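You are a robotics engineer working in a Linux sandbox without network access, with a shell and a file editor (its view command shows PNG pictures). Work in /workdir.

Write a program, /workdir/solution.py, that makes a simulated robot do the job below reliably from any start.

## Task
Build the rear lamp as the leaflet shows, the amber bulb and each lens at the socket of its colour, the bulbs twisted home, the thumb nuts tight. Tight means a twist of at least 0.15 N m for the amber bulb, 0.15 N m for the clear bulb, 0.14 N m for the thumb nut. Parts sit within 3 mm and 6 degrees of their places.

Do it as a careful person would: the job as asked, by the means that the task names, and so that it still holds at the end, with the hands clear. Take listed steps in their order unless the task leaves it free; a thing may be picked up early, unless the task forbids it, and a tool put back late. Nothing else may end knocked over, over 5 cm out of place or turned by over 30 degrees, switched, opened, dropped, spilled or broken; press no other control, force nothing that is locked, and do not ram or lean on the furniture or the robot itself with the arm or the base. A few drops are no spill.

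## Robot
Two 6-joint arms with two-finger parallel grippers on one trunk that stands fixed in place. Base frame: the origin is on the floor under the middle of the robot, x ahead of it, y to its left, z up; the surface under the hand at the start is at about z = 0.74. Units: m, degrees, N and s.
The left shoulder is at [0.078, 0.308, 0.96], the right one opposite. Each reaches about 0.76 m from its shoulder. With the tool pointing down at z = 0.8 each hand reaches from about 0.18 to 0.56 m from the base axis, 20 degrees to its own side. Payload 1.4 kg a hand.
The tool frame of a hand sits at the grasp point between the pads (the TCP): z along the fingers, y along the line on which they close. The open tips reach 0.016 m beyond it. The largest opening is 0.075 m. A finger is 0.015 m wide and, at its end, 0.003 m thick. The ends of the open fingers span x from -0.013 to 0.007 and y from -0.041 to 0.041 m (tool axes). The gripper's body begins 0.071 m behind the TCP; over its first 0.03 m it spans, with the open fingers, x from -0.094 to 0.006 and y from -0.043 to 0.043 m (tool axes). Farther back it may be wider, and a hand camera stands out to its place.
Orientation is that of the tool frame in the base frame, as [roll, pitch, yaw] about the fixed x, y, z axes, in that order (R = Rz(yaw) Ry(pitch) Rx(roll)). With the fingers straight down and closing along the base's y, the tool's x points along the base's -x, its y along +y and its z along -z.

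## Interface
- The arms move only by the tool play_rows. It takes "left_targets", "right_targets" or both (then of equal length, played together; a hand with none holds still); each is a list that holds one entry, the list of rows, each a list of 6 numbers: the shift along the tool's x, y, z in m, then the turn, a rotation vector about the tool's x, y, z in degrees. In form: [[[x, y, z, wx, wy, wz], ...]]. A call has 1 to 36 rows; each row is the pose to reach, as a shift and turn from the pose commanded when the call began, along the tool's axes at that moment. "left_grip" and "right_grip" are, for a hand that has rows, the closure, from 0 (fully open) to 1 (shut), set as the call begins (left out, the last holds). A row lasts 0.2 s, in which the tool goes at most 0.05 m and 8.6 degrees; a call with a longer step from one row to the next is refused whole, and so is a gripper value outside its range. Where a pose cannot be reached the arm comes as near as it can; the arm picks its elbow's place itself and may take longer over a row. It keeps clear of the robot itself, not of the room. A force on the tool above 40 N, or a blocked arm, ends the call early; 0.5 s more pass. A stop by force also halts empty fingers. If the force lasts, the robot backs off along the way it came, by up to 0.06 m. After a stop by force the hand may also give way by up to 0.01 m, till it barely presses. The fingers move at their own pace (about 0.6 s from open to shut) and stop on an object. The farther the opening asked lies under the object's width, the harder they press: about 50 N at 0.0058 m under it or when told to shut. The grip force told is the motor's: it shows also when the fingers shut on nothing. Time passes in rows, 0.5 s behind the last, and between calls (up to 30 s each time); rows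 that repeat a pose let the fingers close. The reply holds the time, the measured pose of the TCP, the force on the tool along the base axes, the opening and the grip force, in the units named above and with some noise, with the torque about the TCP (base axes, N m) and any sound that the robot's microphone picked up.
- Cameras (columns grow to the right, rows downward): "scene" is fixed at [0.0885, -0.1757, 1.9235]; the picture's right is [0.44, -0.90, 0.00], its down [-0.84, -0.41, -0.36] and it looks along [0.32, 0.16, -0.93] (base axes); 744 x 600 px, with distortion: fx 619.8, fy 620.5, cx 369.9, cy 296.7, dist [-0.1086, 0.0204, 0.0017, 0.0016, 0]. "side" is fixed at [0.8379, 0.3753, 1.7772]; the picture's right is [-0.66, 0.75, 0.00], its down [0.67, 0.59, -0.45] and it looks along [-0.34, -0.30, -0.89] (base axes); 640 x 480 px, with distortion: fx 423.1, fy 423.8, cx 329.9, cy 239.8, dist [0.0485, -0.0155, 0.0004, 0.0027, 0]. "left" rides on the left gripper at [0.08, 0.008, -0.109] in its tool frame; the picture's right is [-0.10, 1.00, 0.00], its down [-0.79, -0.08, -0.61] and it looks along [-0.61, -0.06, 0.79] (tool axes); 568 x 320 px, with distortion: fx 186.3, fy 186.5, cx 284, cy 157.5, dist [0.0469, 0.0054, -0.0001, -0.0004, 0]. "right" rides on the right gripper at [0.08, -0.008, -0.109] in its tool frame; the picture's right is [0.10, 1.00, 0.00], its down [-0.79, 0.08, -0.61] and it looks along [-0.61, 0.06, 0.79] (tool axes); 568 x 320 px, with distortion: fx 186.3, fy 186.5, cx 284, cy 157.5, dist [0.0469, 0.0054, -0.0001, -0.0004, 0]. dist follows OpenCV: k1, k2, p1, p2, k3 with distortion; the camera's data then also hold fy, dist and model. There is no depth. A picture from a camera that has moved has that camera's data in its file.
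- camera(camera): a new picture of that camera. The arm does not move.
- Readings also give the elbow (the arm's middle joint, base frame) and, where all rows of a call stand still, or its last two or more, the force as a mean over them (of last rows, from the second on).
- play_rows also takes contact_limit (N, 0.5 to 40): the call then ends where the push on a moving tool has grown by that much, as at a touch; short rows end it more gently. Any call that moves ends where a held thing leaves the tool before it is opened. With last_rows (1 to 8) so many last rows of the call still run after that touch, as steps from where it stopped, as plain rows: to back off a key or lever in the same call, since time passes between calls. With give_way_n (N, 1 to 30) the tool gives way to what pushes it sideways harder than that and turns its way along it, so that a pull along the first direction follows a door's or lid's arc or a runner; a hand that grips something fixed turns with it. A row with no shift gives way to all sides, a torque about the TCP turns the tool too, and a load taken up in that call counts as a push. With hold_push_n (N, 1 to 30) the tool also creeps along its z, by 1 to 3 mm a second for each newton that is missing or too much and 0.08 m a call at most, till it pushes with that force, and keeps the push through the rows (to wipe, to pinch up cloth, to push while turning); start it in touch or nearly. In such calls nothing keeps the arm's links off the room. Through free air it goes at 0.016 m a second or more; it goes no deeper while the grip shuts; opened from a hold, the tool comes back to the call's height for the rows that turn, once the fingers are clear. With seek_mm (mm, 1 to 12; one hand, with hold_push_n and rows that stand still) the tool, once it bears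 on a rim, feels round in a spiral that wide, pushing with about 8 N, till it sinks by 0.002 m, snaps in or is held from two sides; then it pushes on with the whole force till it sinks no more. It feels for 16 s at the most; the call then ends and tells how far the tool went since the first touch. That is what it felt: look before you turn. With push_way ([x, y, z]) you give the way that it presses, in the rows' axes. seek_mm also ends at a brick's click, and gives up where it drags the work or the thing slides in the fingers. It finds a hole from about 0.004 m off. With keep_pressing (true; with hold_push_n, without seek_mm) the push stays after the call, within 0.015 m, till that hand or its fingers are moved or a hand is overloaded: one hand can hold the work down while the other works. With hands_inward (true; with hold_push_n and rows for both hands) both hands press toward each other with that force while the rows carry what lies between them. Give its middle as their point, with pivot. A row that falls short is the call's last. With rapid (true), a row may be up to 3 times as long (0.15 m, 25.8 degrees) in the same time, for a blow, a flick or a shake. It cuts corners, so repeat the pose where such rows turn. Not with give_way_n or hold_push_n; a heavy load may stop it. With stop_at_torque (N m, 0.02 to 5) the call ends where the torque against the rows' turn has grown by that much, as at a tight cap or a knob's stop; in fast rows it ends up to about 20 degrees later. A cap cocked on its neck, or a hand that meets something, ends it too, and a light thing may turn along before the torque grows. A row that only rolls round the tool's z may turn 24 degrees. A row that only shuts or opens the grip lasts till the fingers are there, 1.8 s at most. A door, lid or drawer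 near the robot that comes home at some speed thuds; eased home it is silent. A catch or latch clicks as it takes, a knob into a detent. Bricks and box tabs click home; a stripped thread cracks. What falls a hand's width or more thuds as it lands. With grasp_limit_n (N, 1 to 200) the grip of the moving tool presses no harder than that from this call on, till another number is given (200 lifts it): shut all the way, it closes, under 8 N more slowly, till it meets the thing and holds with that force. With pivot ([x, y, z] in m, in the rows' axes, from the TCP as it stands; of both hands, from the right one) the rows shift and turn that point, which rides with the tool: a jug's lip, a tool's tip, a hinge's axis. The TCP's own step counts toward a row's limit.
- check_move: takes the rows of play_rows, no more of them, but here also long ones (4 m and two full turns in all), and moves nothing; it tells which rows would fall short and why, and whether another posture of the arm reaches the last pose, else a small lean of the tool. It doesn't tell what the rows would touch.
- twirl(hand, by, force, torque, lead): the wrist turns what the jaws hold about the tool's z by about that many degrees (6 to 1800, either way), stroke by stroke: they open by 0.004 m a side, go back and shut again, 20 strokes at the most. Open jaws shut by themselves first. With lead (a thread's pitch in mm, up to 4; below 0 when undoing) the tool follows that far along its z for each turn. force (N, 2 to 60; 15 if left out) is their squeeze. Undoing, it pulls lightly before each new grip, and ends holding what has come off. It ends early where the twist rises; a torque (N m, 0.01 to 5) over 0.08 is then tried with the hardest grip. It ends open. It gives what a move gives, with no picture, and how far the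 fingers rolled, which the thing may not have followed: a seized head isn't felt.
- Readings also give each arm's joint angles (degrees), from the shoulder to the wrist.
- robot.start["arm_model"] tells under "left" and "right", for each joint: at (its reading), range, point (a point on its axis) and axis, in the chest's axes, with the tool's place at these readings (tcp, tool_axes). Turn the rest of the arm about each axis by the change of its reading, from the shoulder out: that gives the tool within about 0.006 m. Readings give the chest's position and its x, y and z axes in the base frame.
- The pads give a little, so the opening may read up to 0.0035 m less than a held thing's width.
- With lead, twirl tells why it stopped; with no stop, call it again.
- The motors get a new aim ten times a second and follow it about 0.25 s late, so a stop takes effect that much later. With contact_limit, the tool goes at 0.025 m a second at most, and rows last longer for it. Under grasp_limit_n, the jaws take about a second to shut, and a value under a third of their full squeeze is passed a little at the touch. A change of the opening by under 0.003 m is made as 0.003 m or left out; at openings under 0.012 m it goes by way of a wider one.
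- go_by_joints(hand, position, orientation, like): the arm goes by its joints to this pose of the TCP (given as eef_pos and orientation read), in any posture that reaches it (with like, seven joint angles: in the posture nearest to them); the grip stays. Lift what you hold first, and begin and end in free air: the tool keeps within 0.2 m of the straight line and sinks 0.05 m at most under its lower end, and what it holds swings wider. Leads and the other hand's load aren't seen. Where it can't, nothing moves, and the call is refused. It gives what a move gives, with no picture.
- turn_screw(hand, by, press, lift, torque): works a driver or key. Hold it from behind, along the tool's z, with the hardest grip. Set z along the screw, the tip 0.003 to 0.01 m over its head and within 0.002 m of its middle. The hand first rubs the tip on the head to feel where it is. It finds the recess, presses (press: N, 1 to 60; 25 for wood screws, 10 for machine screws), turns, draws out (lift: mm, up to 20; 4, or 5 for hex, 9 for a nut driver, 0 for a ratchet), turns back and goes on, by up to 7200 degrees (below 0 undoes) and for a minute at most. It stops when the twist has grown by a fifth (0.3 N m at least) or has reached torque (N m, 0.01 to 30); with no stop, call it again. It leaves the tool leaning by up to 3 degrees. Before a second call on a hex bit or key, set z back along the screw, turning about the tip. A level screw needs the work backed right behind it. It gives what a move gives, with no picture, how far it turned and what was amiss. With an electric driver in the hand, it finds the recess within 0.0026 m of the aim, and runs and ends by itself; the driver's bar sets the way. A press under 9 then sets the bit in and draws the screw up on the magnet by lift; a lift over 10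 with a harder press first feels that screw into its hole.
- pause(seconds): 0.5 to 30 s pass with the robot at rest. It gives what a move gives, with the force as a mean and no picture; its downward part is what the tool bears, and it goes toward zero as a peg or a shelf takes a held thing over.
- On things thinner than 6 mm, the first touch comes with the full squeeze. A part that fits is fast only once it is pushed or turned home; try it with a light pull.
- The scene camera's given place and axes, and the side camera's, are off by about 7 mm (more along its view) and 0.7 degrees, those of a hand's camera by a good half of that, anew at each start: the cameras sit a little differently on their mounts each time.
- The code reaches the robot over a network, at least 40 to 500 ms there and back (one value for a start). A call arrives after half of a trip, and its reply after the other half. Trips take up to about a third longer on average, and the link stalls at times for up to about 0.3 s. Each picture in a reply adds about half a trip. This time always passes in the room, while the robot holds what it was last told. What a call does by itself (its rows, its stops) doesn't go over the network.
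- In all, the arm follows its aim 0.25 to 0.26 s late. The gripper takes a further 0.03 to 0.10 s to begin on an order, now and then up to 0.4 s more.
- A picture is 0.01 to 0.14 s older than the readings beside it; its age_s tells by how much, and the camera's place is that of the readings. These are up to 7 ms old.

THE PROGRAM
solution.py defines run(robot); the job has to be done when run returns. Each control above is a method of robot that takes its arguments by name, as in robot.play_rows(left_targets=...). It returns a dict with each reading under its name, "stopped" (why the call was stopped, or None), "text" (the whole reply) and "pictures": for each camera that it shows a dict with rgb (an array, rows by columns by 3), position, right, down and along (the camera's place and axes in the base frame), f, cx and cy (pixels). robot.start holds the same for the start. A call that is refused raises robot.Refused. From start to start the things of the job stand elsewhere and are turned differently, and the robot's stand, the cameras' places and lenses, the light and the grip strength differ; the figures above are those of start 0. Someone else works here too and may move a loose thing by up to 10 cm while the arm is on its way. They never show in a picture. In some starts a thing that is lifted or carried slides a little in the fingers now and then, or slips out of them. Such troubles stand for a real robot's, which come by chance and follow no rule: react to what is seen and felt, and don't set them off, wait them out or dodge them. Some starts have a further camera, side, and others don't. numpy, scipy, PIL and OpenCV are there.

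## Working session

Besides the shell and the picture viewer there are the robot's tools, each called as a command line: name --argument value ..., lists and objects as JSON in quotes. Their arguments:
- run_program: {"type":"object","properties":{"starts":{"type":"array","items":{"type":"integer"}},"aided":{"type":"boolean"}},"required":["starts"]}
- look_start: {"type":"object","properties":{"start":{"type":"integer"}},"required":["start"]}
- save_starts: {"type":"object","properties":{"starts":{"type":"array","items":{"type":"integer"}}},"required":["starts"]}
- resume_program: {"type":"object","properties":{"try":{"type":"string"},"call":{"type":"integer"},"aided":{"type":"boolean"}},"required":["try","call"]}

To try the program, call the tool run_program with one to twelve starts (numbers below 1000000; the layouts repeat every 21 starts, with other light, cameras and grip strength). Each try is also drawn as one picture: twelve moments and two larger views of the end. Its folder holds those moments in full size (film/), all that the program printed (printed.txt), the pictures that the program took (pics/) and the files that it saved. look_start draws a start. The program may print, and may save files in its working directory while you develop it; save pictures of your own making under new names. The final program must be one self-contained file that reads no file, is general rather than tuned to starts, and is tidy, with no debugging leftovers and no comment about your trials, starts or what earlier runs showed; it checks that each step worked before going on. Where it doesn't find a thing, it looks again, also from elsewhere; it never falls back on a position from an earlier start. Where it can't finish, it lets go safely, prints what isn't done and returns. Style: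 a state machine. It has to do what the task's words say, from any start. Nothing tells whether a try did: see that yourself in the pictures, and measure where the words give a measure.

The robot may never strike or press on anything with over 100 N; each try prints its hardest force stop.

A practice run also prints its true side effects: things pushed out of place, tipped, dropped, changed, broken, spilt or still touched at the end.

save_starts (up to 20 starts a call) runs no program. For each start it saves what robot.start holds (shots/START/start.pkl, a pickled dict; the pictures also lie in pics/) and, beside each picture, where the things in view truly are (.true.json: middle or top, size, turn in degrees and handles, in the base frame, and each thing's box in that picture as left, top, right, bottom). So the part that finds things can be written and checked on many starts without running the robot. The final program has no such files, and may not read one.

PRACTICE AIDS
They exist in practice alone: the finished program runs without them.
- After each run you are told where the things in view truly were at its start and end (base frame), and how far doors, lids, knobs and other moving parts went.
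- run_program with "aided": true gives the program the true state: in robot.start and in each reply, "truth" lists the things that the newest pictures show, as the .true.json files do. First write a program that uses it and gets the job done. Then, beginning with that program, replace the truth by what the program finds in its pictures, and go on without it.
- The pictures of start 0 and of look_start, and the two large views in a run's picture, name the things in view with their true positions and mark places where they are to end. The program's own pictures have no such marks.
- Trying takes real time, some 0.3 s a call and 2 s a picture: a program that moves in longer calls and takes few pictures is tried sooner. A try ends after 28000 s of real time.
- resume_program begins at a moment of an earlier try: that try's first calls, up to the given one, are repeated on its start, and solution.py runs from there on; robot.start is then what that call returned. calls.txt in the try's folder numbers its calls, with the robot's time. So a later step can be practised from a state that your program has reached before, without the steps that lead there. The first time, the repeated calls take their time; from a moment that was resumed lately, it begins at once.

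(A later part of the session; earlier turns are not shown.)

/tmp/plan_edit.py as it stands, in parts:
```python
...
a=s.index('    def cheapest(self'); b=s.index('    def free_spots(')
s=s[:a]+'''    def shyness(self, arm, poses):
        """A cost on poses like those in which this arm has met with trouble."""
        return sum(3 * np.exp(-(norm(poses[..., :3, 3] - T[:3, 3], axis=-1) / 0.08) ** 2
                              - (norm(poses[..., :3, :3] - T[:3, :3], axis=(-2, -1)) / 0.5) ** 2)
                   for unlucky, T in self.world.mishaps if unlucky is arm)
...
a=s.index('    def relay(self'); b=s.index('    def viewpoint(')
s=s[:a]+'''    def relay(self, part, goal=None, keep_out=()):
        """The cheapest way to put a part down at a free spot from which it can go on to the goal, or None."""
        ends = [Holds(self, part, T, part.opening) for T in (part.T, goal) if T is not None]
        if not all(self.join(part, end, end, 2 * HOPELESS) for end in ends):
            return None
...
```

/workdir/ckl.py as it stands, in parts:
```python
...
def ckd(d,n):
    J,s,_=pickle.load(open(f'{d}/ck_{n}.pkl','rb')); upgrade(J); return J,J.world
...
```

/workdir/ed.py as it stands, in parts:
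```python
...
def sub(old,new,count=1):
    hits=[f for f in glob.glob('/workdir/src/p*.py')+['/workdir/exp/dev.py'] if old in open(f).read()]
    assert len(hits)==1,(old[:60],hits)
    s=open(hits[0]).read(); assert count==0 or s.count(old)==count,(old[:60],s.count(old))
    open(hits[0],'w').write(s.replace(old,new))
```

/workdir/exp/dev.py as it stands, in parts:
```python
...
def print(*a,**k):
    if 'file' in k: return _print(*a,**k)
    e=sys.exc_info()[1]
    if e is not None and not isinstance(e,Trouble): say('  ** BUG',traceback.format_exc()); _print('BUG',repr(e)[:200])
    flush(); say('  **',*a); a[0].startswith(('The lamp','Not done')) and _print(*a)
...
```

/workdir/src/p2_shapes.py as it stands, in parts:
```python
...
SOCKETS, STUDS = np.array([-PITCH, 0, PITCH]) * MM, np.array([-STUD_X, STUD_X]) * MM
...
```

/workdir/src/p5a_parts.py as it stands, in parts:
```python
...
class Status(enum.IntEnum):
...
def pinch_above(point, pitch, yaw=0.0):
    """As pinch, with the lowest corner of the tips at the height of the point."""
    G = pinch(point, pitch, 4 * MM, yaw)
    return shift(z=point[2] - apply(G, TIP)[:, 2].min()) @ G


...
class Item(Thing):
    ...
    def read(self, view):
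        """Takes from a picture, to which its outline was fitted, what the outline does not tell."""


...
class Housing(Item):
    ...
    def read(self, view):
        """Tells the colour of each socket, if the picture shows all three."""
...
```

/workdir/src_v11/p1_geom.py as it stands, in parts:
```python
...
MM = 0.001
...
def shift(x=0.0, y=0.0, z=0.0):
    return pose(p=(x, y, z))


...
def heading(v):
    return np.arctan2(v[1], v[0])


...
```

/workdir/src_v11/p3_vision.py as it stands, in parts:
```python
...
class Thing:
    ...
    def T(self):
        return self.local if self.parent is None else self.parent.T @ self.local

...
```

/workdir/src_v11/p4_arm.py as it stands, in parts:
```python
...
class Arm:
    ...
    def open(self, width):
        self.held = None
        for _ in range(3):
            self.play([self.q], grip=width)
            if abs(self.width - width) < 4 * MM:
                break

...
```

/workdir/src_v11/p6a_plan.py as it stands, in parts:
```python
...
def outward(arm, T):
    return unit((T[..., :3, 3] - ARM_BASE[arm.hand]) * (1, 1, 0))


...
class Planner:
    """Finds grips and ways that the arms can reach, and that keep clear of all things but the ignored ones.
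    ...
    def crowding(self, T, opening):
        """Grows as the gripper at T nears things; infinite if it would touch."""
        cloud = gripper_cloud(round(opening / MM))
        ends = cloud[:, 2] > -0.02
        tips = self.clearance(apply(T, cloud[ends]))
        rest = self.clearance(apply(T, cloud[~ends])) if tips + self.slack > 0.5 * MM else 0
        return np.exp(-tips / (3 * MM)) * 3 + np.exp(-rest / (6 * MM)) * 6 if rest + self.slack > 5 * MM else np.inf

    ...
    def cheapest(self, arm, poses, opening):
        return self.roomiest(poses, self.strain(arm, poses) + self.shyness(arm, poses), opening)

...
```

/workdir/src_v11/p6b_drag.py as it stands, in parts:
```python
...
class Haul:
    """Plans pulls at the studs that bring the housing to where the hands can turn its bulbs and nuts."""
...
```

```bash
cd /workdir; grep -n "def draw_near" -A95 src/p7_hands.py; grep -n "def is_proven" -B3 -A30 src/p5a_parts.py
```

```text
378:    def draw_near(self, plate):
379-        """Hooks the shut fingertips into a hole of a plate that lies too far to be gripped, and draws it nearer."""
380-        planner = Planner(self.world, plate, lenient=True)
381-
382-        def tool(arm, x, pitch):
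383-            hole = plate.T @ shift(x, 0, -5 * MM)
384-            return pinch_above(hole[:3, 3] - outward(arm, hole) * 8 * MM, pitch, heading(outward(arm, hole)))
385-
386-        ways = list(itertools.product(self.world.arms, SOCKETS, range(0, 61, 3)))
387-        costs = [planner.cheapest(way[0], tool(*way)[None], 0)[0] + 4 * (way[1] != 0) for way in ways]
388-        if min(costs) == np.inf:
389-            raise Trouble(f"the {plate.name} lies out of reach")
390-        arm, *_ = way = ways[np.argmin(costs)]
391-        self.go(arm, shift(z=0.04) @ tool(*way), 0)
392-        self.expect(plate)
393-        plate.status, back = Status.SPOTTED, plate.T[:3, 1] * -np.sign(plate.T[:3, 1] @ outward(arm, plate.T))
394-        arm.glide(tool(*way), 0.04, free=False)
395-        for offset in (50 * back - 4 * UP, 40 * back):
396-            arm.glide(shift(*offset * MM) @ tool(*way), 0.03, free=False)
397-        plate.put(shift(*back * 20 * MM) @ plate.T, spread(10, 0.3, 0.2, 6))
398-        self.rise()
399-        self.view(plate.middle(), 0.14, arms=[arm])
400-        self.expect(plate)
401-        self.world.rests[plate].lay_under(plate)
402-
403-    def pull(self, stud, pull):
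404-        """Pinches a stud and draws the housing along the bench by it."""
405-        world, housing = self.world, self.world.housing
406-        planner = Planner(world, housing)
407-        height = 44 * MM if world.bezel.parent is housing else 36 * MM
408-        steps = [shift(*pull * t) for t in np.linspace(0, 1, 5)]
409-
410-        def tool(pitch, yaw):
411-            return pinch_above(apply(housing.T, (stud, 0, height)), pitch, yaw)
412-
413-        options = []
414-        for arm, pitch, turn in itertools.product(world.arms, range(0, 56, 5), rad([0, -30, 30])):
415-            yaw = heading(apply(housing.T, (stud, 0, 0)) + np.r_[pull / 2, 0] - ARM_BASE[arm.hand]) + turn
416-            poses = np.array(steps) @ tool(pitch, yaw)
417-            cost = planner.strain(arm, poses).max() + (pitch / 35) ** 2 + abs(turn)
418-            cost += max(planner.crowding(T, 0.02) for T in poses) if cost < 9 else np.inf
419-            options.append((cost, arm, pitch, yaw))
420-        cost, arm, pitch, yaw = min(options, key=lambda option: option[0])
421-        if cost == np.inf:
422-            raise Trouble("no hand can pull the housing")
423-        before = housing.T
424-        self.go(arm, shift(z=0.05) @ tool(pitch, yaw), 36 * MM)
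425-        self.expect(housing)
426-        if norm(gap(before, housing.T)[:2]) > 0.01:
427-            return
428-        arm.glide(tool(pitch, yaw), 0.04, free=False)
429-        arm.shut(20)
430-        if not 2 * MM < arm.width < 22 * MM:
431-            raise Trouble("the fingers missed the stud")
432-        start, held = tool(pitch, yaw), arm.T
433-        housing.status = Status.SPOTTED
434-        try:
435-            arm.glide(steps[-1] @ start, 0.05, free=False)
436-            short = pull - gap(held, arm.T)[:2]
437-            if 6 * MM < norm(short) < 0.03:
438-                arm.glide(shift(*short) @ steps[-1] @ start, 0.04, free=False)
439-        finally:
440-            housing.put(on_bench(*trailed(place_of(housing.T), stud, gap(held, arm.T)[:2])), spread(6, 0.3, 0.1, 4))
441-        arm.open(30 * MM)
442-        self.rise()
443-
444-
67-    def stances(self, world):
68-        return [Stance(self.T, spread(30, 0.1, 0.1, 8), 0.15)]
69-
70:    def is_proven(self, view, sighting):
71-        return True
72-
73-    def read(self, view):
74-        """Takes from a picture, to which its outline was fitted, what the outline does not tell."""
75-
76-
77-class Leaflet(Item):
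78-    """A sheet that leans back from its foot."""
79-    SLOPE = pose(rot_y(rad(-59)))
80-
81-    def __init__(self, belief):
82-        super().__init__(belief, "leaflet", LEAFLET_FOOT, [(LEAFLET_SHEET, self.SLOPE @ shift(LEAFLET_SHEET.half[0]))])
83-
84-    def spot(self, overview, world):
85-        across, up = np.linspace(-0.2, 0.2, 9), (0.008, 0.04, 0.1, 0.17, 0.25)
86-        sheet = apply(self.SLOPE, [(s, y, 0) for s in up for y in across])
87-        beside = apply(self.SLOPE, [(s, y, 0) for s in up[:4] for y in (-0.225, 0.225)])
88-        before = np.array([(-0.01, y, 0) for y in across])
89-        front, right, left = world.edges
90-        best, reach = np.array([front + 0.45, (right + left) / 2, 0]), np.array([0.25, 0.45, rad(24)])
91-        for counts in ((37, 61, 13), (11, 11, 9)):
92-            places = best + reach * np.stack(np.meshgrid(*[np.linspace(-1, 1, n) for n in counts]), -1).reshape(-1, 3)
93-            inside, *outside = (overview.mean(self.stuff, P, places) for P in (sheet, beside, before))
94-            scores = inside - np.mean(outside, 0)
95-            best, reach = places[scores.argmax()], reach * 3 / counts
96-        return scores.max(), on_bench(*best)
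97-
98-
99-class Block(Item):
100-    stuff, section = "wood", 6 * MM
--
248-    def __init__(self, belief):
249-        super().__init__(belief, "reflector", REFLECTOR)
250-
251:    def is_proven(self, view, sighting):
252-        """On its side, with its mouth hidden, other things can pass for it. Then it has to look like metal, and to be
253-        seen from two places."""
254-        eye, body = view.T[:3, 3], 0.8 * self.cloud() + 0.2 * self.middle()
255-        self.glimpses += ((eye, self.T),)
256-        if not self.is_toppled() or sighting.length > 110:
257-            return True
258-        metal = sample(Overview(view).stuffs["metal"], view.project(body)) @ view.shows(body)
259-        return (metal > 0.45 * view.shows(body).sum()
260-                and any(norm(eye - place) > 0.03 and self.distance_to(T) < 0.012 for place, T in self.glimpses))
261-
262-    def spot(self, overview, world):
263-        """Upright it shows as a ring, and on its side as a blot."""
264-        score, T = overview.find("metal", Lathe([(20, 0), (20, 32)]), [self.upright(0, 0)], 20 * MM)
265-        return max(super().spot(overview, world), (0.7 * score, T), key=lambda option: option[0])
266-
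267-
268-class Bulb(Part):
269-    side_tilt, steady_tilt, size_doubt = 82, 90, 0.05
270-    usual_grips = [Grip(pinch((0, 0, GLOBE), p, 6 * MM), (p / 50) ** 2) for p in range(-130, 131, 5)]
271-    widths, opening, release, force = (20 * MM, 28 * MM), 40 * MM, 36 * MM, 30
272-    seat, hover, mouth, aim = 13 * MM, 36 * MM, 26.5 * MM, 10 * MM
273-    in_hand, probes = spread(1.2, 0.8, 1.2, 4), (19.5 * MM, 14.5 * MM)
274-    easy_turn, most_turn, turn_opening, bearing = 40, 260, 38 * MM, 6 * MM
275-
276-    def __init__(self, belief, colour):
277-        super().__init__(belief, f"{colour} bulb", BULB[colour])
278-        self.colour, self.details = colour, BULB_CAP[colour]
279-        self.stuff = "amber" if colour == "amber" else "grey"
280-
281-    def spot(self, overview, world):
```

```bash
cd /workdir; ps aux | grep -E "reg1|python" | head; uptime; cat t46.py; grep -n "def cheapest" -B2 -A32 src/p6a_plan.py; grep -n "def crowding" -A32 src/p6a_plan.py
```

```text
agent    19725  0.0  0.0   4320  2672 ?        S    12:28   0:00 grep -E reg1|python
 12:28:11 up 19:52,  0 users,  load average: 2.17, 2.06, 1.80
from ckl import *
for d,n in (('runs/093_start278',57),('runs/093_start278',69),('runs/093_start257',None),('runs/092_start236',145)):
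    if n is None:
        n=int(re.search(r'HAUL \w+ @(\d+)',open(d+'/log.txt').read()).group(1))
    J,w=ckd(d,n); plate=w.seal
    planner=Planner(w,plate,lenient=True)
    def tool(arm, x, pitch):
        hole = plate.T @ shift(x, 0, -5 * MM)
        return pinch_above(hole[:3, 3] - outward(arm, hole) * 8 * MM, pitch, heading(outward(arm, hole)))
    arm=w.arms[0]; back=plate.T[:3, 1] * -np.sign(plate.T[:3, 1] @ outward(arm, plate.T))
    print(d,n,plate.middle()*1e3,w.blocks[0].middle()*1e3, 'holds',min((h[0] for h in Haul(w).plates[0][1]),default=np.inf))
    cloud=gripper_cloud(0); rest=cloud[cloud[:,2]<=-0.02]
    for x in SOCKETS:
        for p in range(0,61,3):
            T=tool(arm,x,p); c=planner.cheapest(arm,T[None],0)[0]
            if c<np.inf:
                cl=[planner.clearance(apply(shift(*back*k*MM-UP*4*MM*k/50)@T,rest))*1e3 for k in (0,15,30,50)]
                print('  x',x,'pitch',p,'cost %.1f'%c,'strain %.1f'%planner.strain(arm,T[None])[0],np.array(cl),'low %.0f'%((apply(T,rest[rest[:,0]>.03])[:,2].min()-BENCH)*1e3))
130-        return best
131-
132:    def cheapest(self, arm, poses, opening):
133-        return self.roomiest(poses, self.strain(arm, poses) + self.shyness(arm, poses), opening)
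134-
135-    def join(self, part, start, goal, limit):
136-        """The cheapest way to carry a part between two sets of holds in one grip, or None."""
137-        while True:
138-            costs = start.cost + goal.cost + [grip.cost for grip in part.grips]
139-            hold = np.unravel_index(costs.argmin(), costs.shape)
140-            if costs[hold] >= limit:
141-                return None
142-            if hold in start.spin and hold in goal.spin:
143-                arm, grip, spin = self.world.arms[hold[0]], part.grips[hold[1]], part.spins[start.spin[hold]]
144-                return Transfer(costs[hold], arm, grip, spin, start.opening, goal.T)
145-            (goal if hold in start.spin else start).work_out(hold)
146-
147-    def transfer(self, part, goal, limit=HOPELESS):
148-        return self.join(part, Holds(self, part, part.T), Holds(self, part, goal, at_seat=True), limit)
149-
150-    def free_spots(self, part, keep_out=()):
151-        """Places where a part may be put down, each with its cost, handy and roomy ones first."""
152-        front, right, left = self.world.edges
153-        P = np.stack(np.meshgrid(np.arange(front + 0.05, 0.66, 0.01), np.arange(right + 0.06, left - 0.06, 0.01)), -1)
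154-        P = P.reshape(-1, 2)
155-        room = Floor([t.cloud() for t in self.things] + list(keep_out)).room(P) - part.shape.radius
156-        reach = np.min([norm(P - base[:2], axis=1) for base in ARM_BASE.values()], 0)
157-        cost = np.where(room > 8 * MM, 5 * np.exp(-room / (15 * MM)), np.inf) + 2 * ramp(P[:, 0] - front, 0.09, 0.04)
158-        rank, found = cost + 20 * np.maximum(reach - 0.44, 0), []
159-        while rank.min() < np.inf and len(found) < 30:
160-            i = rank.argmin()
161-            found.append((cost[i], P[i]))
162-            rank[norm(P - P[i], axis=1) < 0.055] = np.inf
163-        return found
164-
103:    def crowding(self, T, opening):
104-        """Grows as the gripper at T nears things; infinite if it would touch."""
105-        cloud = gripper_cloud(round(opening / MM))
106-        ends = cloud[:, 2] > -0.02
107-        tips = self.clearance(apply(T, cloud[ends]))
108-        rest = self.clearance(apply(T, cloud[~ends])) if tips + self.slack > 0.5 * MM else 0
109-        return np.exp(-tips / (3 * MM)) * 3 + np.exp(-rest / (6 * MM)) * 6 if rest + self.slack > 5 * MM else np.inf
110-
111-    def strain(self, arm, poses):
112-        """The cost of coming straight down to each of the tool's poses; a flat view of the fingertips adds to it."""
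113-        cost = np.maximum(*(posture_cost(arm, shift(z=z) @ poses, self.spare) for z in (0, 0.05)))
114-        cost = cost + 4 * ramp(sight_slope(arm, poses), -0.15, 0.2)
115-        return np.where(poses[..., 2, 2] < -0.3, cost, np.inf)
116-
117-    def shyness(self, arm, poses):
118-        """A cost on poses like those in which this arm has met with trouble."""
119-        return sum(3 * np.exp(-(norm(poses[..., :3, 3] - T[:3, 3], axis=-1) / 0.08) ** 2
120-                              - (norm(poses[..., :3, :3] - T[:3, :3], axis=(-2, -1)) / 0.5) ** 2)
121-                   for unlucky, T in self.world.mishaps if unlucky is arm)
122-
123-    def roomiest(self, poses, strain, opening):
124-        """The least sum of strain and crowding among the tool's poses, and its index."""
125-        best = (np.inf, 0)
126-        for i in np.argsort(strain):
127-            if strain[i] >= min(best[0], HOPELESS):
128-                break
129-            best = min(best, (strain[i] + self.crowding(poses[i], opening), i))
130-        return best
131-
132-    def cheapest(self, arm, poses, opening):
133-        return self.roomiest(poses, self.strain(arm, poses) + self.shyness(arm, poses), opening)
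134-
135-    def join(self, part, start, goal, limit):
```

```bash
cd /workdir; cat src/p8_job.py
```

```text
# ---------------------------------------------------------------- the job as a state machine

State = enum.Enum("State", "START CALIBRATE SURVEY INSPECT CHOOSE HAUL FETCH FIT CHECK TURN RECOVER FINISH GIVE_UP END")


class Job:
    """Each state is the method of its name, and returns the next state."""
    MOST_STEPS, MOST_SETBACKS, MOST_PULLS = 600, 24, 9

    def __init__(self, robot):
        self.world = w = World(robot)
        self.hands = Hands(w)
        self.steps = [w.reflectors, w.bulbs, [w.seal], w.lenses, [w.bezel], w.nuts]
        self.parts = [part for step in self.steps for part in step]
        self.item, self.calibrated, self.housing_placed = None, False, False
        self.count, self.setbacks, self.pulls, self.fits_left = 0, 0, 0, 0

    def run(self):
        state = State.START
        while state is not State.END:
            state = self.step(state)

    def step(self, state):
        self.count += 1
        if state in (State.CHOOSE, State.SURVEY) and self.count > self.MOST_STEPS:
            return State.GIVE_UP
        try:
            return getattr(self, state.name.lower())()
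        except Exception as trouble:
            print(f"{state.name.lower()}: {trouble}")
            self.setbacks += 1
            return State.RECOVER if self.setbacks <= self.MOST_SETBACKS else State.GIVE_UP

    def start(self):
        for arm in self.world.arms:
            self.hands.park(arm)
            if not any(self.world.learn_mount(arm) for _ in range(2)):
                print(f"the {arm.hand} camera's mount is taken as given")
        return State.CALIBRATE

    def calibrate(self):
        """Both hands look at the long parts from several sides, which tells how their joints are off."""
        w, hands = self.world, self.hands
        hands.park()
        long = [w.housing, w.seal, w.bezel]
        for camera in w.cameras:
            if any(item.status == Status.LOST for item in long):
                w.survey(camera)
        for arm in w.arms:
            seen = [t for t in long if t.status > Status.LOST]
            seen.sort(key=lambda t: norm(t.middle() - ARM_BASE[arm.hand]))
            hits = 0
            for item in sorted(seen[:2], key=lambda t: t is w.bezel):
                for distance, turn in ((0.16, 0), (0.12, rad(40) * SIDE[arm.hand] * (-1) ** hits)):
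                    hands.view(item.middle(), distance, turn, [arm])
                    hits += w.observe(arm, w.picture(arm), item) is not None
            if hits < 2:
                for item in long:
                    item.status = Status.LOST
                raise Trouble(f"the {arm.hand} camera did not find the long parts")
        w.rests = {plate: Rest(w.belief, plate) for plate in (w.seal, w.bezel) if plate.status > Status.LOST}
        self.calibrated = True
        hands.park()
        w.survey(w.cameras[0])
        return State.SURVEY

    def survey(self):
        """Looks for what is lost: with the fixed cameras, then with the hands from all over the bench."""
        w, hands = self.world, self.hands

        def missing():
            return any(item.status == Status.LOST for item in [w.housing] + self.parts)

        for camera in w.cameras:
            if missing():
                hands.park()
                w.survey(camera)
        front, right, left = w.edges
        for y, x in itertools.product(np.linspace(left - 0.15, right + 0.15, 4), (front + 0.1, front + 0.3)):
            if missing():
                hands.view(np.array([x, y, BENCH]), 0.2)
                w.look(hands.arm)
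                w.survey(hands.arm)
        if missing():
            w.false_hits.clear()
        return State.CHOOSE

    def inspect(self):
        """Takes a close look at a thing whose place is known only roughly, and at others like it nearby."""
        w, hands, item = self.world, self.hands, self.item
        for turn in np.roll(rad([0, 50, -50]), self.setbacks):
            hands.view(item.middle(), 0.06 + item.shape.radius / 2, turn)
            view = w.look(hands.arm)
            for other in [item] + [t for t in w.small_parts if t is not item]:
                if other is item or (other.status == Status.SPOTTED and view.shows(other.cloud()).all()
                                     and norm(other.middle() - view.T[:3, 3]) < 0.24):
                    w.identify(hands.arm, view, other)
            if item.status >= Status.KNOWN and (item is not w.housing or item.sockets):
                return State.CHOOSE
        w.dismiss(item)
        return State.SURVEY

    def choose(self):
        """Picks the first thing that is still to do, in the leaflet's order."""
        w = self.world
        if not self.calibrated:
            return State.CALIBRATE
        unsure = [item for item in [w.housing] + self.parts if item.status == Status.SPOTTED]
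        if unsure:
            hand = (self.hands.arm or w.arms[0]).T[:3, 3]
            self.item = min(unsure, key=lambda item: (item is not w.housing, norm(item.middle() - hand)))
            return State.INSPECT
        step = next((step for step in self.steps if any(part.status < Status.DONE for part in step)), None)
        if step is None:
            return State.FINISH
        self.item = max((part for part in step if part.status < Status.DONE), key=lambda part: part.status)
        if Status.LOST in (w.housing.status, self.item.status):
            self.setbacks += 3
            return State.SURVEY if self.setbacks <= self.MOST_SETBACKS else State.GIVE_UP
        if self.item.status == Status.SEATED and not self.item.most_turn:
            return State.CHECK
        if not self.housing_placed:
            return State.HAUL
        return State.TURN if self.item.status == Status.SEATED else State.FETCH

    def haul(self):
        """Makes one step of bringing the long parts within easy reach: draws a plate nearer, clears a small part
        away, or pulls at a stud."""
        haul = Haul(self.world)
        for plate, holds in haul.plates:
            cheapest = min((hold[0] for hold in holds), default=np.inf)
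            if cheapest > 7.5 + plate.moves and plate.moves < 6 and not plate.fallen:
                plate.moves += 1
                self.hands.draw_near(plate)
                return State.CHOOSE
        way, blockers = haul.plan()
        if not way or self.pulls >= self.MOST_PULLS:
            self.housing_placed = True
            return State.CHOOSE
        swept = [at_places(HOUSING.cloud * 1.15, passed).reshape(-1, 3) for _, _, passed in way]
        if not blockers:
            self.pulls += 1
            self.hands.pull(*way[0][:2])
        elif not any(self.move_away(part, swept) for part in blockers):
            raise Trouble("the way of the housing cannot be cleared")
        return State.CHOOSE

    def move_away(self, part, keep_out=(), goal=None, onward=HOPELESS, lenient=False):
        way = Planner(self.world, part, lenient=lenient).relay(part, goal, keep_out, onward)
        if way and self.hands.pick_up(part, way):
            part.moves += 1
            self.hands.set_down(way.goal)
        return way is not None

    def fetch(self):
        """Picks up the handiest part of this step, or first puts it where it is handier. One that has strayed onto
        the housing goes first."""
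        w = self.world
        loose = [part for step in self.steps if self.item in step for part in step if part.status == Status.KNOWN]
        astray = [part for part in loose if w.housing.is_under(part)]
        tasks = [(part, x, part.at_release(w.housing, x)) for part in astray or loose for x in w.seats(part)]
        for lenient in (False, True):
            best, limit = None, HOPELESS
            for part, x, goal in tasks:
                way = Planner(w, part, lenient=lenient).transfer(part, goal, limit)
                if way:
                    best, limit = (part, x, way), way.cost
            if best:
                self.item, self.item.seat_x, way = best
                onward = way.cost - 4 - 3 * self.item.moves
                if onward > 3 and self.move_away(self.item, (), way.goal, onward, lenient):
                    return State.CHOOSE
                self.fits_left = 2 * self.hands.pick_up(self.item, way)
                return State.FIT if self.fits_left else State.CHOOSE
            if (any(self.move_away(part, (), goal, lenient=lenient) for part, _, goal in tasks)
                    or not lenient and any(self.clear_for(*task) for task in tasks)
                    or any(self.move_away(part, lenient=lenient)
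                           for part in loose if part.is_toppled() and part.moves < 6)):
                return State.CHOOSE
        self.housing_placed, self.item.status, self.setbacks = False, Status.SPOTTED, self.setbacks + 3
        raise Trouble(f"there is no way to bring the {self.item.name} to its seat")

    def clear_for(self, part, _, goal):
        """Moves a small part away that keeps the hand from this one, or from its seat."""
        w = self.world
        others = [t for t in w.small_parts if t is not part and t.status == Status.KNOWN]
        planner = Planner(w, part, *others)
        way = planner.transfer(part, goal) or planner.relay(part, goal)
        if way is None:
            return False
        hand = apply(part.T @ way.spin @ way.grip.tool, gripper_cloud(round(part.opening / MM)))
        keep_out = [hand[hand[:, 2] < BENCH + 0.07], part.cloud(), apply(way.goal, part.shape.cloud * 2)]
        floor = Floor(keep_out)
        near = sorted(others, key=lambda t: floor.room(t.cloud()).min())
        return any(self.move_away(t, keep_out) for t in near if floor.room(t.cloud()).min() < 0.02)

    def fit(self):
        self.fits_left -= 1
        self.hands.fit([(0, 0), (-1, 0), (1, 0)] if self.fits_left else [(0, 0), (0, 1), (0, -1), (-2, 0), (2, 0)])
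        self.fits_left = 0
        return State.CHOOSE

    def check(self):
        """Looks whether a part that was let go sits in its seat; a plate, or a part that hangs, is rubbed in."""
        w, hands, part = self.world, self.hands, self.item
        for turn in rad([0, 40, -40]):
            hands.view(part.middle(), 0.06 + part.shape.radius / 3, turn, hands.arm and [hands.arm])
            w.housing.loosen(spread(0.5, 0.02, 0.02, 0.2))
            view = w.look(hands.arm, w.housing)
            w.identify(hands.arm, view, w.housing)
            seated = w.sight(hands.arm, view, part)
            astray = w.sight(hands.arm, view, part, Stance(part.T, spread(3, 8, 6, 2), 0))
            sits = seated.good(max(0.55, astray.fit - 0.2 if part.pressed else astray.fit - 0.15))
            sits = sits and part.distance_to(seated.T) < SEAT_TOLERANCE
            hangs = astray.good(max(0.65, seated.fit)) and SEAT_TOLERANCE < part.distance_to(astray.T) < 0.035
            hangs = hangs and gap(part.T, astray.T)[2] > -4 * MM
            if sits and (part.pressed or not isinstance(part, Plate)):
                w.take_in(hands.arm, view, part, seated)
                w.tick_off(part)
                return State.CHOOSE
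            if part.may_be_rubbed() and (sits or hangs):
                part.nudges += 1
                part.pressed = hands.rub_in(part, astray.T if hangs else part.T)
                w.housing.loosen(spread(2, 0.02, 0.02, 1))
                return State.CHECK
        w.doubt(part)
        raise Trouble(f"the {part.name} is not seated")

    def turn(self):
        w, part = self.world, self.item
        stroke = Planner(w, part).stroke(part, pose(p=part.over_seat(w.housing, 0)[:3, 3]))
        if stroke is None:
            self.housing_placed = False
            raise Trouble(f"no hand can turn the {part.name}")
        self.hands.turn_home(part, *stroke)
        return State.CHOOSE

    def recover(self):
        """Frees the hand and lifts it. What it held is put down, or is looked for where it fell."""
        w, hands, arm = self.world, self.hands, self.hands.arm
        if arm:
            w.mishaps.append((arm, arm.T))
            if w.housing.status == Status.KNOWN and norm(arm.T[:3, 3] - w.housing.middle()) < 0.18:
                w.housing.status = Status.SPOTTED
            if not (arm.held and hands.still_holds()):
                self.fits_left = 0
                arm.open(min(arm.width + 14 * MM, OPENING))
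            if arm.T[2, 3] < BENCH + 0.13:
                hands.rise()
            if arm.held:
                hands.see_held(w.look(arm))
                if self.fits_left > 0:
                    return State.FIT
                hands.put_aside()
        w.housing.loosen(spread(2, 0.02, 0.02, 1))
        return State.SURVEY if self.calibrated else State.CHOOSE

    def finish(self):
        self.hands.park()
        print("The lamp is built.")
        return State.END

    def give_up(self):
        arm = self.hands.arm
        for action in (self.recover, lambda: arm and arm.open(OPENING), self.hands.park):
            try:
                action()
            except Exception as trouble:
                print(f"give up: {trouble}")
        print("Not done:", ", ".join(part.name for part in self.parts if part.status < Status.DONE))
        return State.END


def run(robot):
    Job(robot).run()
```

```bash
cd /workdir; sed -n 60,102p src/p6a_plan.py; cat src/p6b_drag.py; cat ed.py
```

```text
        i = self.cells(P)
        return self.distance[i[..., 0], i[..., 1]]


class Holds:
    """The least cost of each arm and grip on a part at one pose. Crowding is added only where it comes to matter."""

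    def __init__(self, planner, part, T, at_seat=False):
        self.planner, self.T, self.spin = planner, T, {}
        self.opening = part.release if at_seat or planner.lenient else part.opening
        self.poses = T @ part.spins @ np.array([grip.tool for grip in part.grips])[:, None]
        self.strain = np.array([planner.strain(arm, self.poses) + planner.shyness(arm, self.poses)
                                + (clumsiness(arm, self.poses) if at_seat else 0) for arm in planner.world.arms])
        self.strain[:, [at_seat and grip.by_wall for grip in part.grips]] = np.inf
        self.cost = self.strain.min(-1)

    def work_out(self, hold):
        if hold not in self.spin:
            found = self.planner.roomiest(self.poses[hold[1]], self.strain[hold], self.opening)
            self.cost[hold], self.spin[hold] = found


class Planner:
    """Finds grips and ways that the arms can reach, and that keep clear of all things but the ignored ones.
    Plans keep a margin, which a lenient planner uses up when a part sits in the fingers otherwise than planned."""

    def __init__(self, world, *ignore, lenient=False):
        self.world, self.things, self.lenient = world, world.things(*ignore), lenient
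        self.slack, self.spare = (3 * MM, 0.0) if lenient else (0.0, rad(4))
        self.solids = [(shape, inv(A), apply(A, shape.centre), apply(A, shape.cloud)[:, 2].max())
                       for thing in self.things for shape, A in thing.placed()]

    def clearance(self, P, enough=0.02):
        least = min(enough, P[:, 2].min() - BENCH)
        middle = P.mean(0)
        extent = norm(P - middle, axis=1).max()
        for shape, to_shape, centre, top in self.solids:
            if norm(centre - middle) < extent + shape.radius + least:
                near = P[P[:, 2] < top + least]
                if len(near):
                    least = min(least, shape.distance(apply(to_shape, near)).min())
        return least

# ---------------------------------------------------------------- planning where the housing goes

def place_of(T):
    return np.array([T[0, 3], T[1, 3], heading(T[:3, 0])])


def trailed(places, stud, pull):
    """Where the housing gets to when a stud is pulled by a vector: its other stud follows like a trailer's axle."""
    way, length = np.arctan2(pull[..., 1], pull[..., 0]), norm(pull, axis=-1)
    flip = np.where(stud > 0, 0, np.pi)
    off = 2 * np.arctan(np.tan(wrap(places[..., 2] + flip - way) / 2) * np.exp(-length / np.ptp(STUDS)))
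    before, after = places[..., 2], way + off - flip
    return np.stack([places[..., 0] + pull[..., 0] + stud * (np.cos(before) - np.cos(after)),
                     places[..., 1] + pull[..., 1] + stud * (np.sin(before) - np.sin(after)), after], -1)


class Haul:
    """Plans pulls at the studs that bring the housing to where the hands can turn its bulbs and nuts."""
    AXES = np.array([(x, 0, 0) for x in np.r_[STUDS, SOCKETS]])
    DISCS = np.array([(x, y, 0) for x in np.linspace(-0.128, 0.128, 7) for y in (-0.015, 0.015)]
                     + [(0.108, 0.029, 0), (-0.108, -0.029, 0)])
    PULLS = np.array([(s * np.cos(a), s * np.sin(a)) for a in rad(np.arange(0, 360, 15))
                      for s in (0.025, 0.05, 0.08, 0.11, 0.15, 0.2, 0.26)])
    PULL_COST, CLEARING_COST = 1.2, 1.5

    def __init__(self, world):
        self.world, self.here, self.planner = world, place_of(world.housing.T), Planner(world)
        loose = [t for t in world.things(world.housing) if t.parent is None]
        self.small = [t for t in loose if t in world.small_parts]
        self.floor = Floor([t.cloud() for t in loose if t not in self.small])
        self.bases = np.array([apply(arm.foot(arm.errors), ARM_BASE[arm.hand])[:2] for arm in world.arms])
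        self.plates = [(plate, self.holds(plate)) for plate in (world.seal, world.bezel) if plate.parent is None]

    def holds(self, plate):
        """The grips in which a plate can be picked up: cost, arm and tool."""
        planner = Planner(self.world, plate, self.world.housing, *self.small)
        poses = plate.T @ plate.spins
        found = [(grip.cost + planner.cheapest(arm, poses @ grip.tool, plate.opening)[0], arm, grip.tool)
                 for arm in self.world.arms for grip in plate.grips]
        return [hold for hold in found if hold[0] < np.inf]

    def reach(self, P):
        return norm(P[..., None, :2] - self.bases, axis=-1)

    def awkwardness(self, places):
        """How hard the work on the housing is at each of the places."""
        axes = at_places(self.AXES, places)
        cost = np.interp(self.reach(axes).min(-1), (0.18, 0.25, 0.45, 0.48, 0.51, 0.54, 0.9), (5, 0, 0, 0.4, 2, 6, 20))
        cost = cost.sum(-1) + 0.6 * ramp(axes[:, :2, 0] - self.world.edges[0], 0.07, 0.015).sum(-1)
        for plate, holds in self.plates:
            if holds:
                goals = np.array([on_bench(*place, plate.aim) for place in places])[:, None] @ END_FOR_END
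                ways = np.min([hold + self.planner.strain(arm, goals @ tool).min(1) for hold, arm, tool in holds], 0)
                cost += np.minimum(ways - min(hold[0] for hold in holds), 10)
        return cost

    def nearness(self, places):
        """How far the housing keeps from fixed things and from the front edge, and from each small part."""
        fixed = self.floor.room(at_places(self.DISCS, places)).min(-1) - 0.025
        edge = at_places(self.AXES[:2], places)[..., 0].min(-1) - self.world.edges[0] - 0.012
        d = np.array([t.middle()[:2] for t in self.small]).reshape(-1, 2) - places[..., None, :2]
        c, s = np.cos(places[..., 2:]), np.sin(places[..., 2:])
        out = np.maximum(np.abs([c * d[..., 0] + s * d[..., 1], c * d[..., 1] - s * d[..., 0]])
                         - np.reshape((0.128, 0.02), (2,) + (1,) * places.ndim), 0)
        return np.minimum(fixed, edge), norm(out, axis=0) - 0.025 - np.array([t.shape.radius for t in self.small])

    def plan(self):
        """The pulls as (stud, vector), the places passed, and the small parts in their way."""
        room, rooms = self.nearness(self.here)
        tightest, nearest = min(room - 3 * MM, 4 * MM), np.minimum(rooms - 3 * MM, 12 * MM)
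        beam = [(0.0, self.here, np.zeros(len(self.small), bool), [])]
        best = (self.awkwardness(self.here[None])[0], beam[0])
        moves = [(stud, pull) for stud in STUDS for pull in self.PULLS]
        studs, pulls = (np.array(column) for column in zip(*moves))
        for _ in range(4):
            grown = {}
            for cost, place, blockers, way in beam:
                start = at_places(self.AXES[:2], place)[(studs > 0).astype(int), :2]
                ends = self.reach(np.array([start, start + pulls]))
                reach = np.where(ends.min(0) > 0.22, ends.max(0), np.inf).min(-1)
                push = -(pulls * (start - place[:2])).sum(1) / STUDS[1]
                passed = trailed(place, studs[:, None], pulls[:, None] * np.linspace(0.125, 1, 8)[:, None])
                room, rooms = self.nearness(passed)
                hit = blockers | (rooms < nearest).any(1)
                costs = (cost + self.PULL_COST + self.CLEARING_COST * (hit.sum(1) - blockers.sum())
                         + 2 * norm(pulls, axis=1) + 2 * ramp(reach, 0.58, 0.67) + 15 * np.maximum(push, 0)
                         + 2 * ramp(room, 0.022, 0).mean(1))
                for i in np.nonzero((reach < 0.67) & (push < 0.09) & (room.min(1) > tightest) & (costs < best[0]))[0]:
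                    key = tuple(np.round(passed[i, -1] / (0.02, 0.02, 0.12)))
                    if key not in grown or costs[i] < grown[key][0]:
                        grown[key] = costs[i], passed[i, -1], hit[i], way + [(*moves[i], passed[i])]
            if not grown:
                break
            nodes = list(grown.values())
            totals = np.array([node[0] for node in nodes]) + self.awkwardness(np.array([node[1] for node in nodes]))
            beam = [nodes[i] for i in np.argsort(totals)[:80]]
            best = min(best, (totals.min(), beam[0]), key=lambda option: option[0])
        _, _, blockers, way = best[1]
        return way, [t for t, hit in zip(self.small, blockers) if hit]


import glob
def sub(old,new,count=1):
    hits=[f for f in glob.glob('/workdir/src/p*.py')+['/workdir/exp/dev.py'] if old in open(f).read()]
    assert len(hits)==1,(old[:60],hits)
    s=open(hits[0]).read(); assert count==0 or s.count(old)==count,(old[:60],s.count(old))
    open(hits[0],'w').write(s.replace(old,new))
```

```bash
cd /workdir; cat > e_5.py <<'EOF'
from ed import sub
sub('''        ways = list(itertools.product(self.world.arms, SOCKETS, range(0, 61, 3)))
        costs = [planner.cheapest(way[0], tool(*way)[None], 0)[0] + 4 * (way[1] != 0) for way in ways]
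        if min(costs) == np.inf:
''','''        def towards(arm):
            return plate.T[:3, 1] * -np.sign(plate.T[:3, 1] @ outward(arm, plate.T))

        def cost(arm, x, pitch):
            start = planner.cheapest(arm, tool(arm, x, pitch)[None], 0)[0] + 4 * (x != 0)
            end = shift(*towards(arm) * 55 * MM) @ tool(arm, x, pitch)
            return start if start == np.inf else start + min(planner.crowding(end, 0), 20)

        ways = list(itertools.product(self.world.arms, SOCKETS, range(0, 61, 3)))
        costs = [cost(*way) for way in ways]
        if min(costs) == np.inf:
''')
sub('''        plate.status, back = Status.SPOTTED, plate.T[:3, 1] * -np.sign(plate.T[:3, 1] @ outward(arm, plate.T))
''','''        plate.status, back = Status.SPOTTED, towards(arm)
''')
EOF
python3 e_5.py
cat > t50.py <<'EOF'
from ckl import *
for d in ('runs/093_start278','runs/093_start257','runs/092_start236'):
  for n in [int(x) for x in re.findall(r'HAUL \w+ @(\d+)',open(d+'/log.txt').read())][:3]:
    J,w=ckd(d,n); plate=w.seal
    if plate.parent is not None: continue
    planner=Planner(w,plate,lenient=True)
    def tool(arm, x, pitch):
        hole = plate.T @ shift(x, 0, -5 * MM)
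        return pinch_above(hole[:3, 3] - outward(arm, hole) * 8 * MM, pitch, heading(outward(arm, hole)))
    def towards(arm):
        return plate.T[:3, 1] * -np.sign(plate.T[:3, 1] @ outward(arm, plate.T))
    def cost(arm, x, pitch):
        start = planner.cheapest(arm, tool(arm, x, pitch)[None], 0)[0] + 4 * (x != 0)
        end = shift(*towards(arm) * 55 * MM) @ tool(arm, x, pitch)
        return (start,start) if start == np.inf else (start + min(planner.crowding(end, 0), 20),start)
    ways = list(itertools.product(w.arms, SOCKETS, range(0, 61, 3)))
    c=sorted((cost(*way),way[0].hand,way[1],way[2]) for way in ways)[:4]
    print(d,n,'holds %.1f'%min((h[0] for h in Haul(w).plates[0][1]),default=np.inf),[(round(a[0][0],1),round(a[0][1],1),a[1][0],round(a[2],3),a[3]) for a in c])
EOF
python3 t50.py; ls reg1.pkl
```

```text
runs/093_start278 57 holds inf [(np.float64(8.8), np.float64(7.6), 'l', np.float64(-0.074), 51), (np.float64(26.8), np.float64(6.8), 'l', np.float64(0.0), 57), (np.float64(inf), np.float64(inf), 'l', np.float64(-0.074), 0), (np.float64(inf), np.float64(inf), 'l', np.float64(-0.074), 3)]
runs/093_start278 69 holds 8.7 [(np.float64(4.9), np.float64(3.6), 'l', np.float64(0.0), 51), (np.float64(5.5), np.float64(5.2), 'l', np.float64(-0.074), 45), (np.float64(5.9), np.float64(5.6), 'l', np.float64(-0.074), 48), (np.float64(6.9), np.float64(6.6), 'l', np.float64(-0.074), 42)]
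runs/093_start278 81 holds 4.6 [(np.float64(1.6), np.float64(1.3), 'l', np.float64(0.0), 45), (np.float64(1.9), np.float64(1.6), 'l', np.float64(0.0), 48), (np.float64(3.4), np.float64(3.1), 'l', np.float64(0.0), 51), (np.float64(3.4), np.float64(3.1), 'l', np.float64(0.0), 42)]
runs/093_start257 66 holds inf [(np.float64(8.4), np.float64(7.9), 'l', np.float64(-0.074), 48), (np.float64(8.4), np.float64(7.4), 'l', np.float64(-0.074), 51), (np.float64(26.4), np.float64(6.4), 'l', np.float64(0.0), 57), (np.float64(inf), np.float64(inf), 'l', np.float64(-0.074), 0)]
runs/093_start257 80 holds inf [(np.float64(5.9), np.float64(5.7), 'l', np.float64(-0.074), 48), (np.float64(6.2), np.float64(5.9), 'l', np.float64(-0.074), 45), (np.float64(6.3), np.float64(5.0), 'l', np.float64(0.0), 51), (np.float64(7.4), np.float64(7.1), 'l', np.float64(-0.074), 51)]
runs/093_start257 94 holds 5.9 [(np.float64(2.3), np.float64(1.9), 'l', np.float64(0.0), 48), (np.float64(3.2), np.float64(3.0), 'l', np.float64(0.0), 45), (np.float64(3.6), np.float64(3.1), 'l', np.float64(0.0), 51), (np.float64(5.3), np.float64(5.0), 'l', np.float64(-0.074), 45)]
runs/092_start236 135 holds inf [(np.float64(8.5), np.float64(7.5), 'l', np.float64(-0.074), 51), (np.float64(8.8), np.float64(8.4), 'l', np.float64(-0.074), 48), (np.float64(26.5), np.float64(6.5), 'l', np.float64(0.0), 57), (np.float64(inf), np.float64(inf), 'l', np.float64(-0.074), 0)]
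runs/092_start236 145 holds 8.7 [(np.float64(5.0), np.float64(3.7), 'l', np.float64(0.0), 51), (np.float64(5.4), np.float64(5.1), 'l', np.float64(-0.074), 45), (np.float64(6.0), np.float64(5.7), 'l', np.float64(-0.074), 48), (np.float64(6.7), np.float64(6.4), 'l', np.float64(-0.074), 42)]
runs/092_start236 155 holds 5.1 [(np.float64(2.0), np.float64(1.7), 'l', np.float64(0.0), 45), (np.float64(2.0), np.float64(1.7), 'l', np.float64(0.0), 48), (np.float64(3.7), np.float64(3.2), 'l', np.float64(0.0), 51), (np.float64(5.6), np.float64(5.2), 'l', np.float64(-0.074), 39)]
ls: cannot access 'reg1.pkl': No such file or directory
```

```bash
cd /workdir; for i in $(seq 1 56); do [ -f reg1.pkl ] && break; sleep 10; done; ls reg1.pkl; grep -n "class Bowl" -A32 src/p2_shapes.py; sed -n 236,267p src/p5a_parts.py; grep -n "def observe" -A48 src/p5b_world.py
```

```text
reg1.pkl
73:class Bowl(Lathe):
74-    """A thin open shell. Seen from behind, it shows other rings, and hides its own far side."""
75-
76-    def __init__(self, profile, tone=None, behind=(), **more):
77-        super().__init__(profile, tone, **more)
78-        self.back = Lathe(profile, tone, behind)
79-
80-    def edges(self, eye):
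81-        if eye[2] > self.z[-1]:
82-            return super().edges(eye)
83-        E = self.back.edges(eye)
84-        return E[~hidden(E[:, :3], eye, [(self.back, np.eye(4))])]
85-
86-
87-class Slab:
88-    """A plate with round corners and round holes along its length (mm). Its outline is seen at its
89-    top edge, unless it is covered, or where the wall faces the eye at its foot; a mirroring wall shows only the
90-    height seen_at."""
91-
92-    def __init__(self, length, width, corner, height, tone=None, holes=(), fillet=0, seen_at=None, covered=False):
93-        self.half, self.covered = np.array([length, width]) / 2 * MM, covered
94-        self.corner, self.height, self.fillet, self.clear = corner * MM, height * MM, fillet * MM, False
95-        self.levels = (0, self.height) if seen_at is None else (seen_at * MM, seen_at * MM)
96-        self.holes = [(x * MM, r * MM) for x, r, _ in holes]
97-        self.centre = np.array([0, 0, self.height / 2])
98-        self.radius = norm(np.r_[self.half, self.height / 2])
99-        rim = self.outline(0 if tone is None else tone)
100-        self.cloud = np.vstack([rim[::3, :3], rim[::3, :3] + UP * self.height])
101-        self.rim = np.vstack([rim[:0 if tone is None else None]]
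102-                             + [circle(r * MM, 0, t, x * MM, True) for x, r, t in holes if t is not None])
103-
104-    def outline(self, tone):
105-        arc = circle(self.corner, 0, tone)
    stuff, section, details, least_fit = "chrome", 26 * MM, [REFLECTOR_WALL], 0.48
    tippy, side_tilt, steady_tilt = True, 62.5, 12
    # Flat grips reach past its middle, lest it squirt away. At the end of an arm's reach it is taken by its wall.
    usual_grips = [Grip(pinch_above((5 * MM * ramp(p, 38, 60), 0, 21.5 * MM), p), (p / 30) ** 2)
                   for p in range(-45, 61, 5)]
    usual_grips += [Grip(pinch_above(np.array([-short, side, 25]) * MM, p), 4 + short / 4, True)
                    for p, short in ((54, 3), (57, 5), (60, 7), (61.5, 9), (63, 11)) for side in (22, -22)]
    rescue_grips = capsized_grips(REFLECTOR, 2 * MM)
    widths, opening, release, force = (46 * MM, 57 * MM), 68 * MM, 63 * MM, 50
    seat, hover, mouth, aim = 8 * MM, 40 * MM, 26.5 * MM, 7 * MM
    glimpses = ()

    def __init__(self, belief):
        super().__init__(belief, "reflector", REFLECTOR)

    def is_proven(self, view, sighting):
        """On its side, with its mouth hidden, other things can pass for it. Then it has to look like metal, and to be
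        seen from two places."""
        eye, body = view.T[:3, 3], 0.8 * self.cloud() + 0.2 * self.middle()
        self.glimpses += ((eye, self.T),)
        if not self.is_toppled() or sighting.length > 110:
            return True
        metal = sample(Overview(view).stuffs["metal"], view.project(body)) @ view.shows(body)
        return (metal > 0.45 * view.shows(body).sum()
                and any(norm(eye - place) > 0.03 and self.distance_to(T) < 0.012 for place, T in self.glimpses))

    def spot(self, overview, world):
        """Upright it shows as a ring, and on its side as a blot."""
        score, T = overview.find("metal", Lathe([(20, 0), (20, 32)]), [self.upright(0, 0)], 20 * MM)
        return max(super().spot(overview, world), (0.7 * score, T), key=lambda option: option[0])


188:    def observe(self, arm, view, thing, stances=(), sure=0.8):
189-        """Takes in the stance that fits best, the expected one first. Gives its sighting, or None if none fits."""
190-        best, chosen = self.sight(arm, view, thing), None
191-        merit = best.evidence(thing.least_fit)
192-        if thing in self.small_parts and thing.status == Status.KNOWN and thing.parent is None:
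193-            # It has most likely stayed where it was, and a flat view can hardly tell otherwise.
194-            flat = ramp(unit(thing.middle() - view.T[:3, 3])[2], -0.55, -0.3)
195-            merit = (1.25 + flat) * best.evidence(thing.least_fit - 0.1)
196-        if thing.status < Status.KNOWN and not (best.length > 18 and self.has_room(thing, best.T)):
197-            best, merit = Sighting(thing.T), 0
198-        for stance in () if best.good(sure) else stances:
199-            sighting = self.sight(arm, view, thing, stance)
200-            evidence = sighting.evidence(thing.least_fit, stance.handicap)
201-            if evidence > max(merit, LEAST_EVIDENCE) and self.has_room(thing, sighting.T):
202-                best, chosen, merit = sighting, stance, evidence
203-        if merit <= 0:
204-            return None
205-        if chosen is not None:
206-            thing.put(chosen.T, chosen.cov + spread(3, 0, 0, 0), thing.parent)
207-        self.take_in(arm, view, thing, best)
208-        return best
209-
210-    def has_room(self, thing, T):
211-        """Whether a small part could be at T without sticking in a block, or in a thing whose place is well known."""
212-        P = apply(T, thing.shape.cloud)
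213-        solids = [(shape, A, 5.5 * MM if t in self.blocks else 4 * MM) for t in self.things(thing)
214-                  if t.status >= Status.KNOWN or t in self.blocks for shape, A in t.placed()]
215-        return thing not in self.small_parts or all(shape.distance(apply(inv(A), P)).min() > -depth
216-                                                    for shape, A, depth in solids)
217-
218-    def landmarks(self, view):
219-        """The things that help to tell where the hand is, broad ones first."""
220-        return [t for t in [self.housing, self.bezel, self.seal] + self.lenses + self.reflectors + self.nuts
221-                if t.status == Status.KNOWN and t.parent is None
222-                and norm(t.middle() - view.T[:3, 3]) < 0.28 + t.shape.radius and view.shows(t.cloud()).mean() > 0.35]
223-
224-    def look(self, arm, *leave):
225-        """Takes a hand picture and learns from the landmarks in it, but for the given things."""
226-        view = self.picture(arm)
227-        for thing in self.landmarks(view):
228-            if thing not in leave:
229-                sighting = self.sight(arm, view, thing)
230-                if sighting.good(thing.least_fit + 0.15, 20):
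231-                    self.take_in(arm, view, thing, sighting)
232-                elif thing in self.small_parts and sighting.length > 40 and sighting.fit < 0.1:
233-                    thing.status = Status.SPOTTED
234-        return view
235-
236-    def identify(self, arm, view, item):
```

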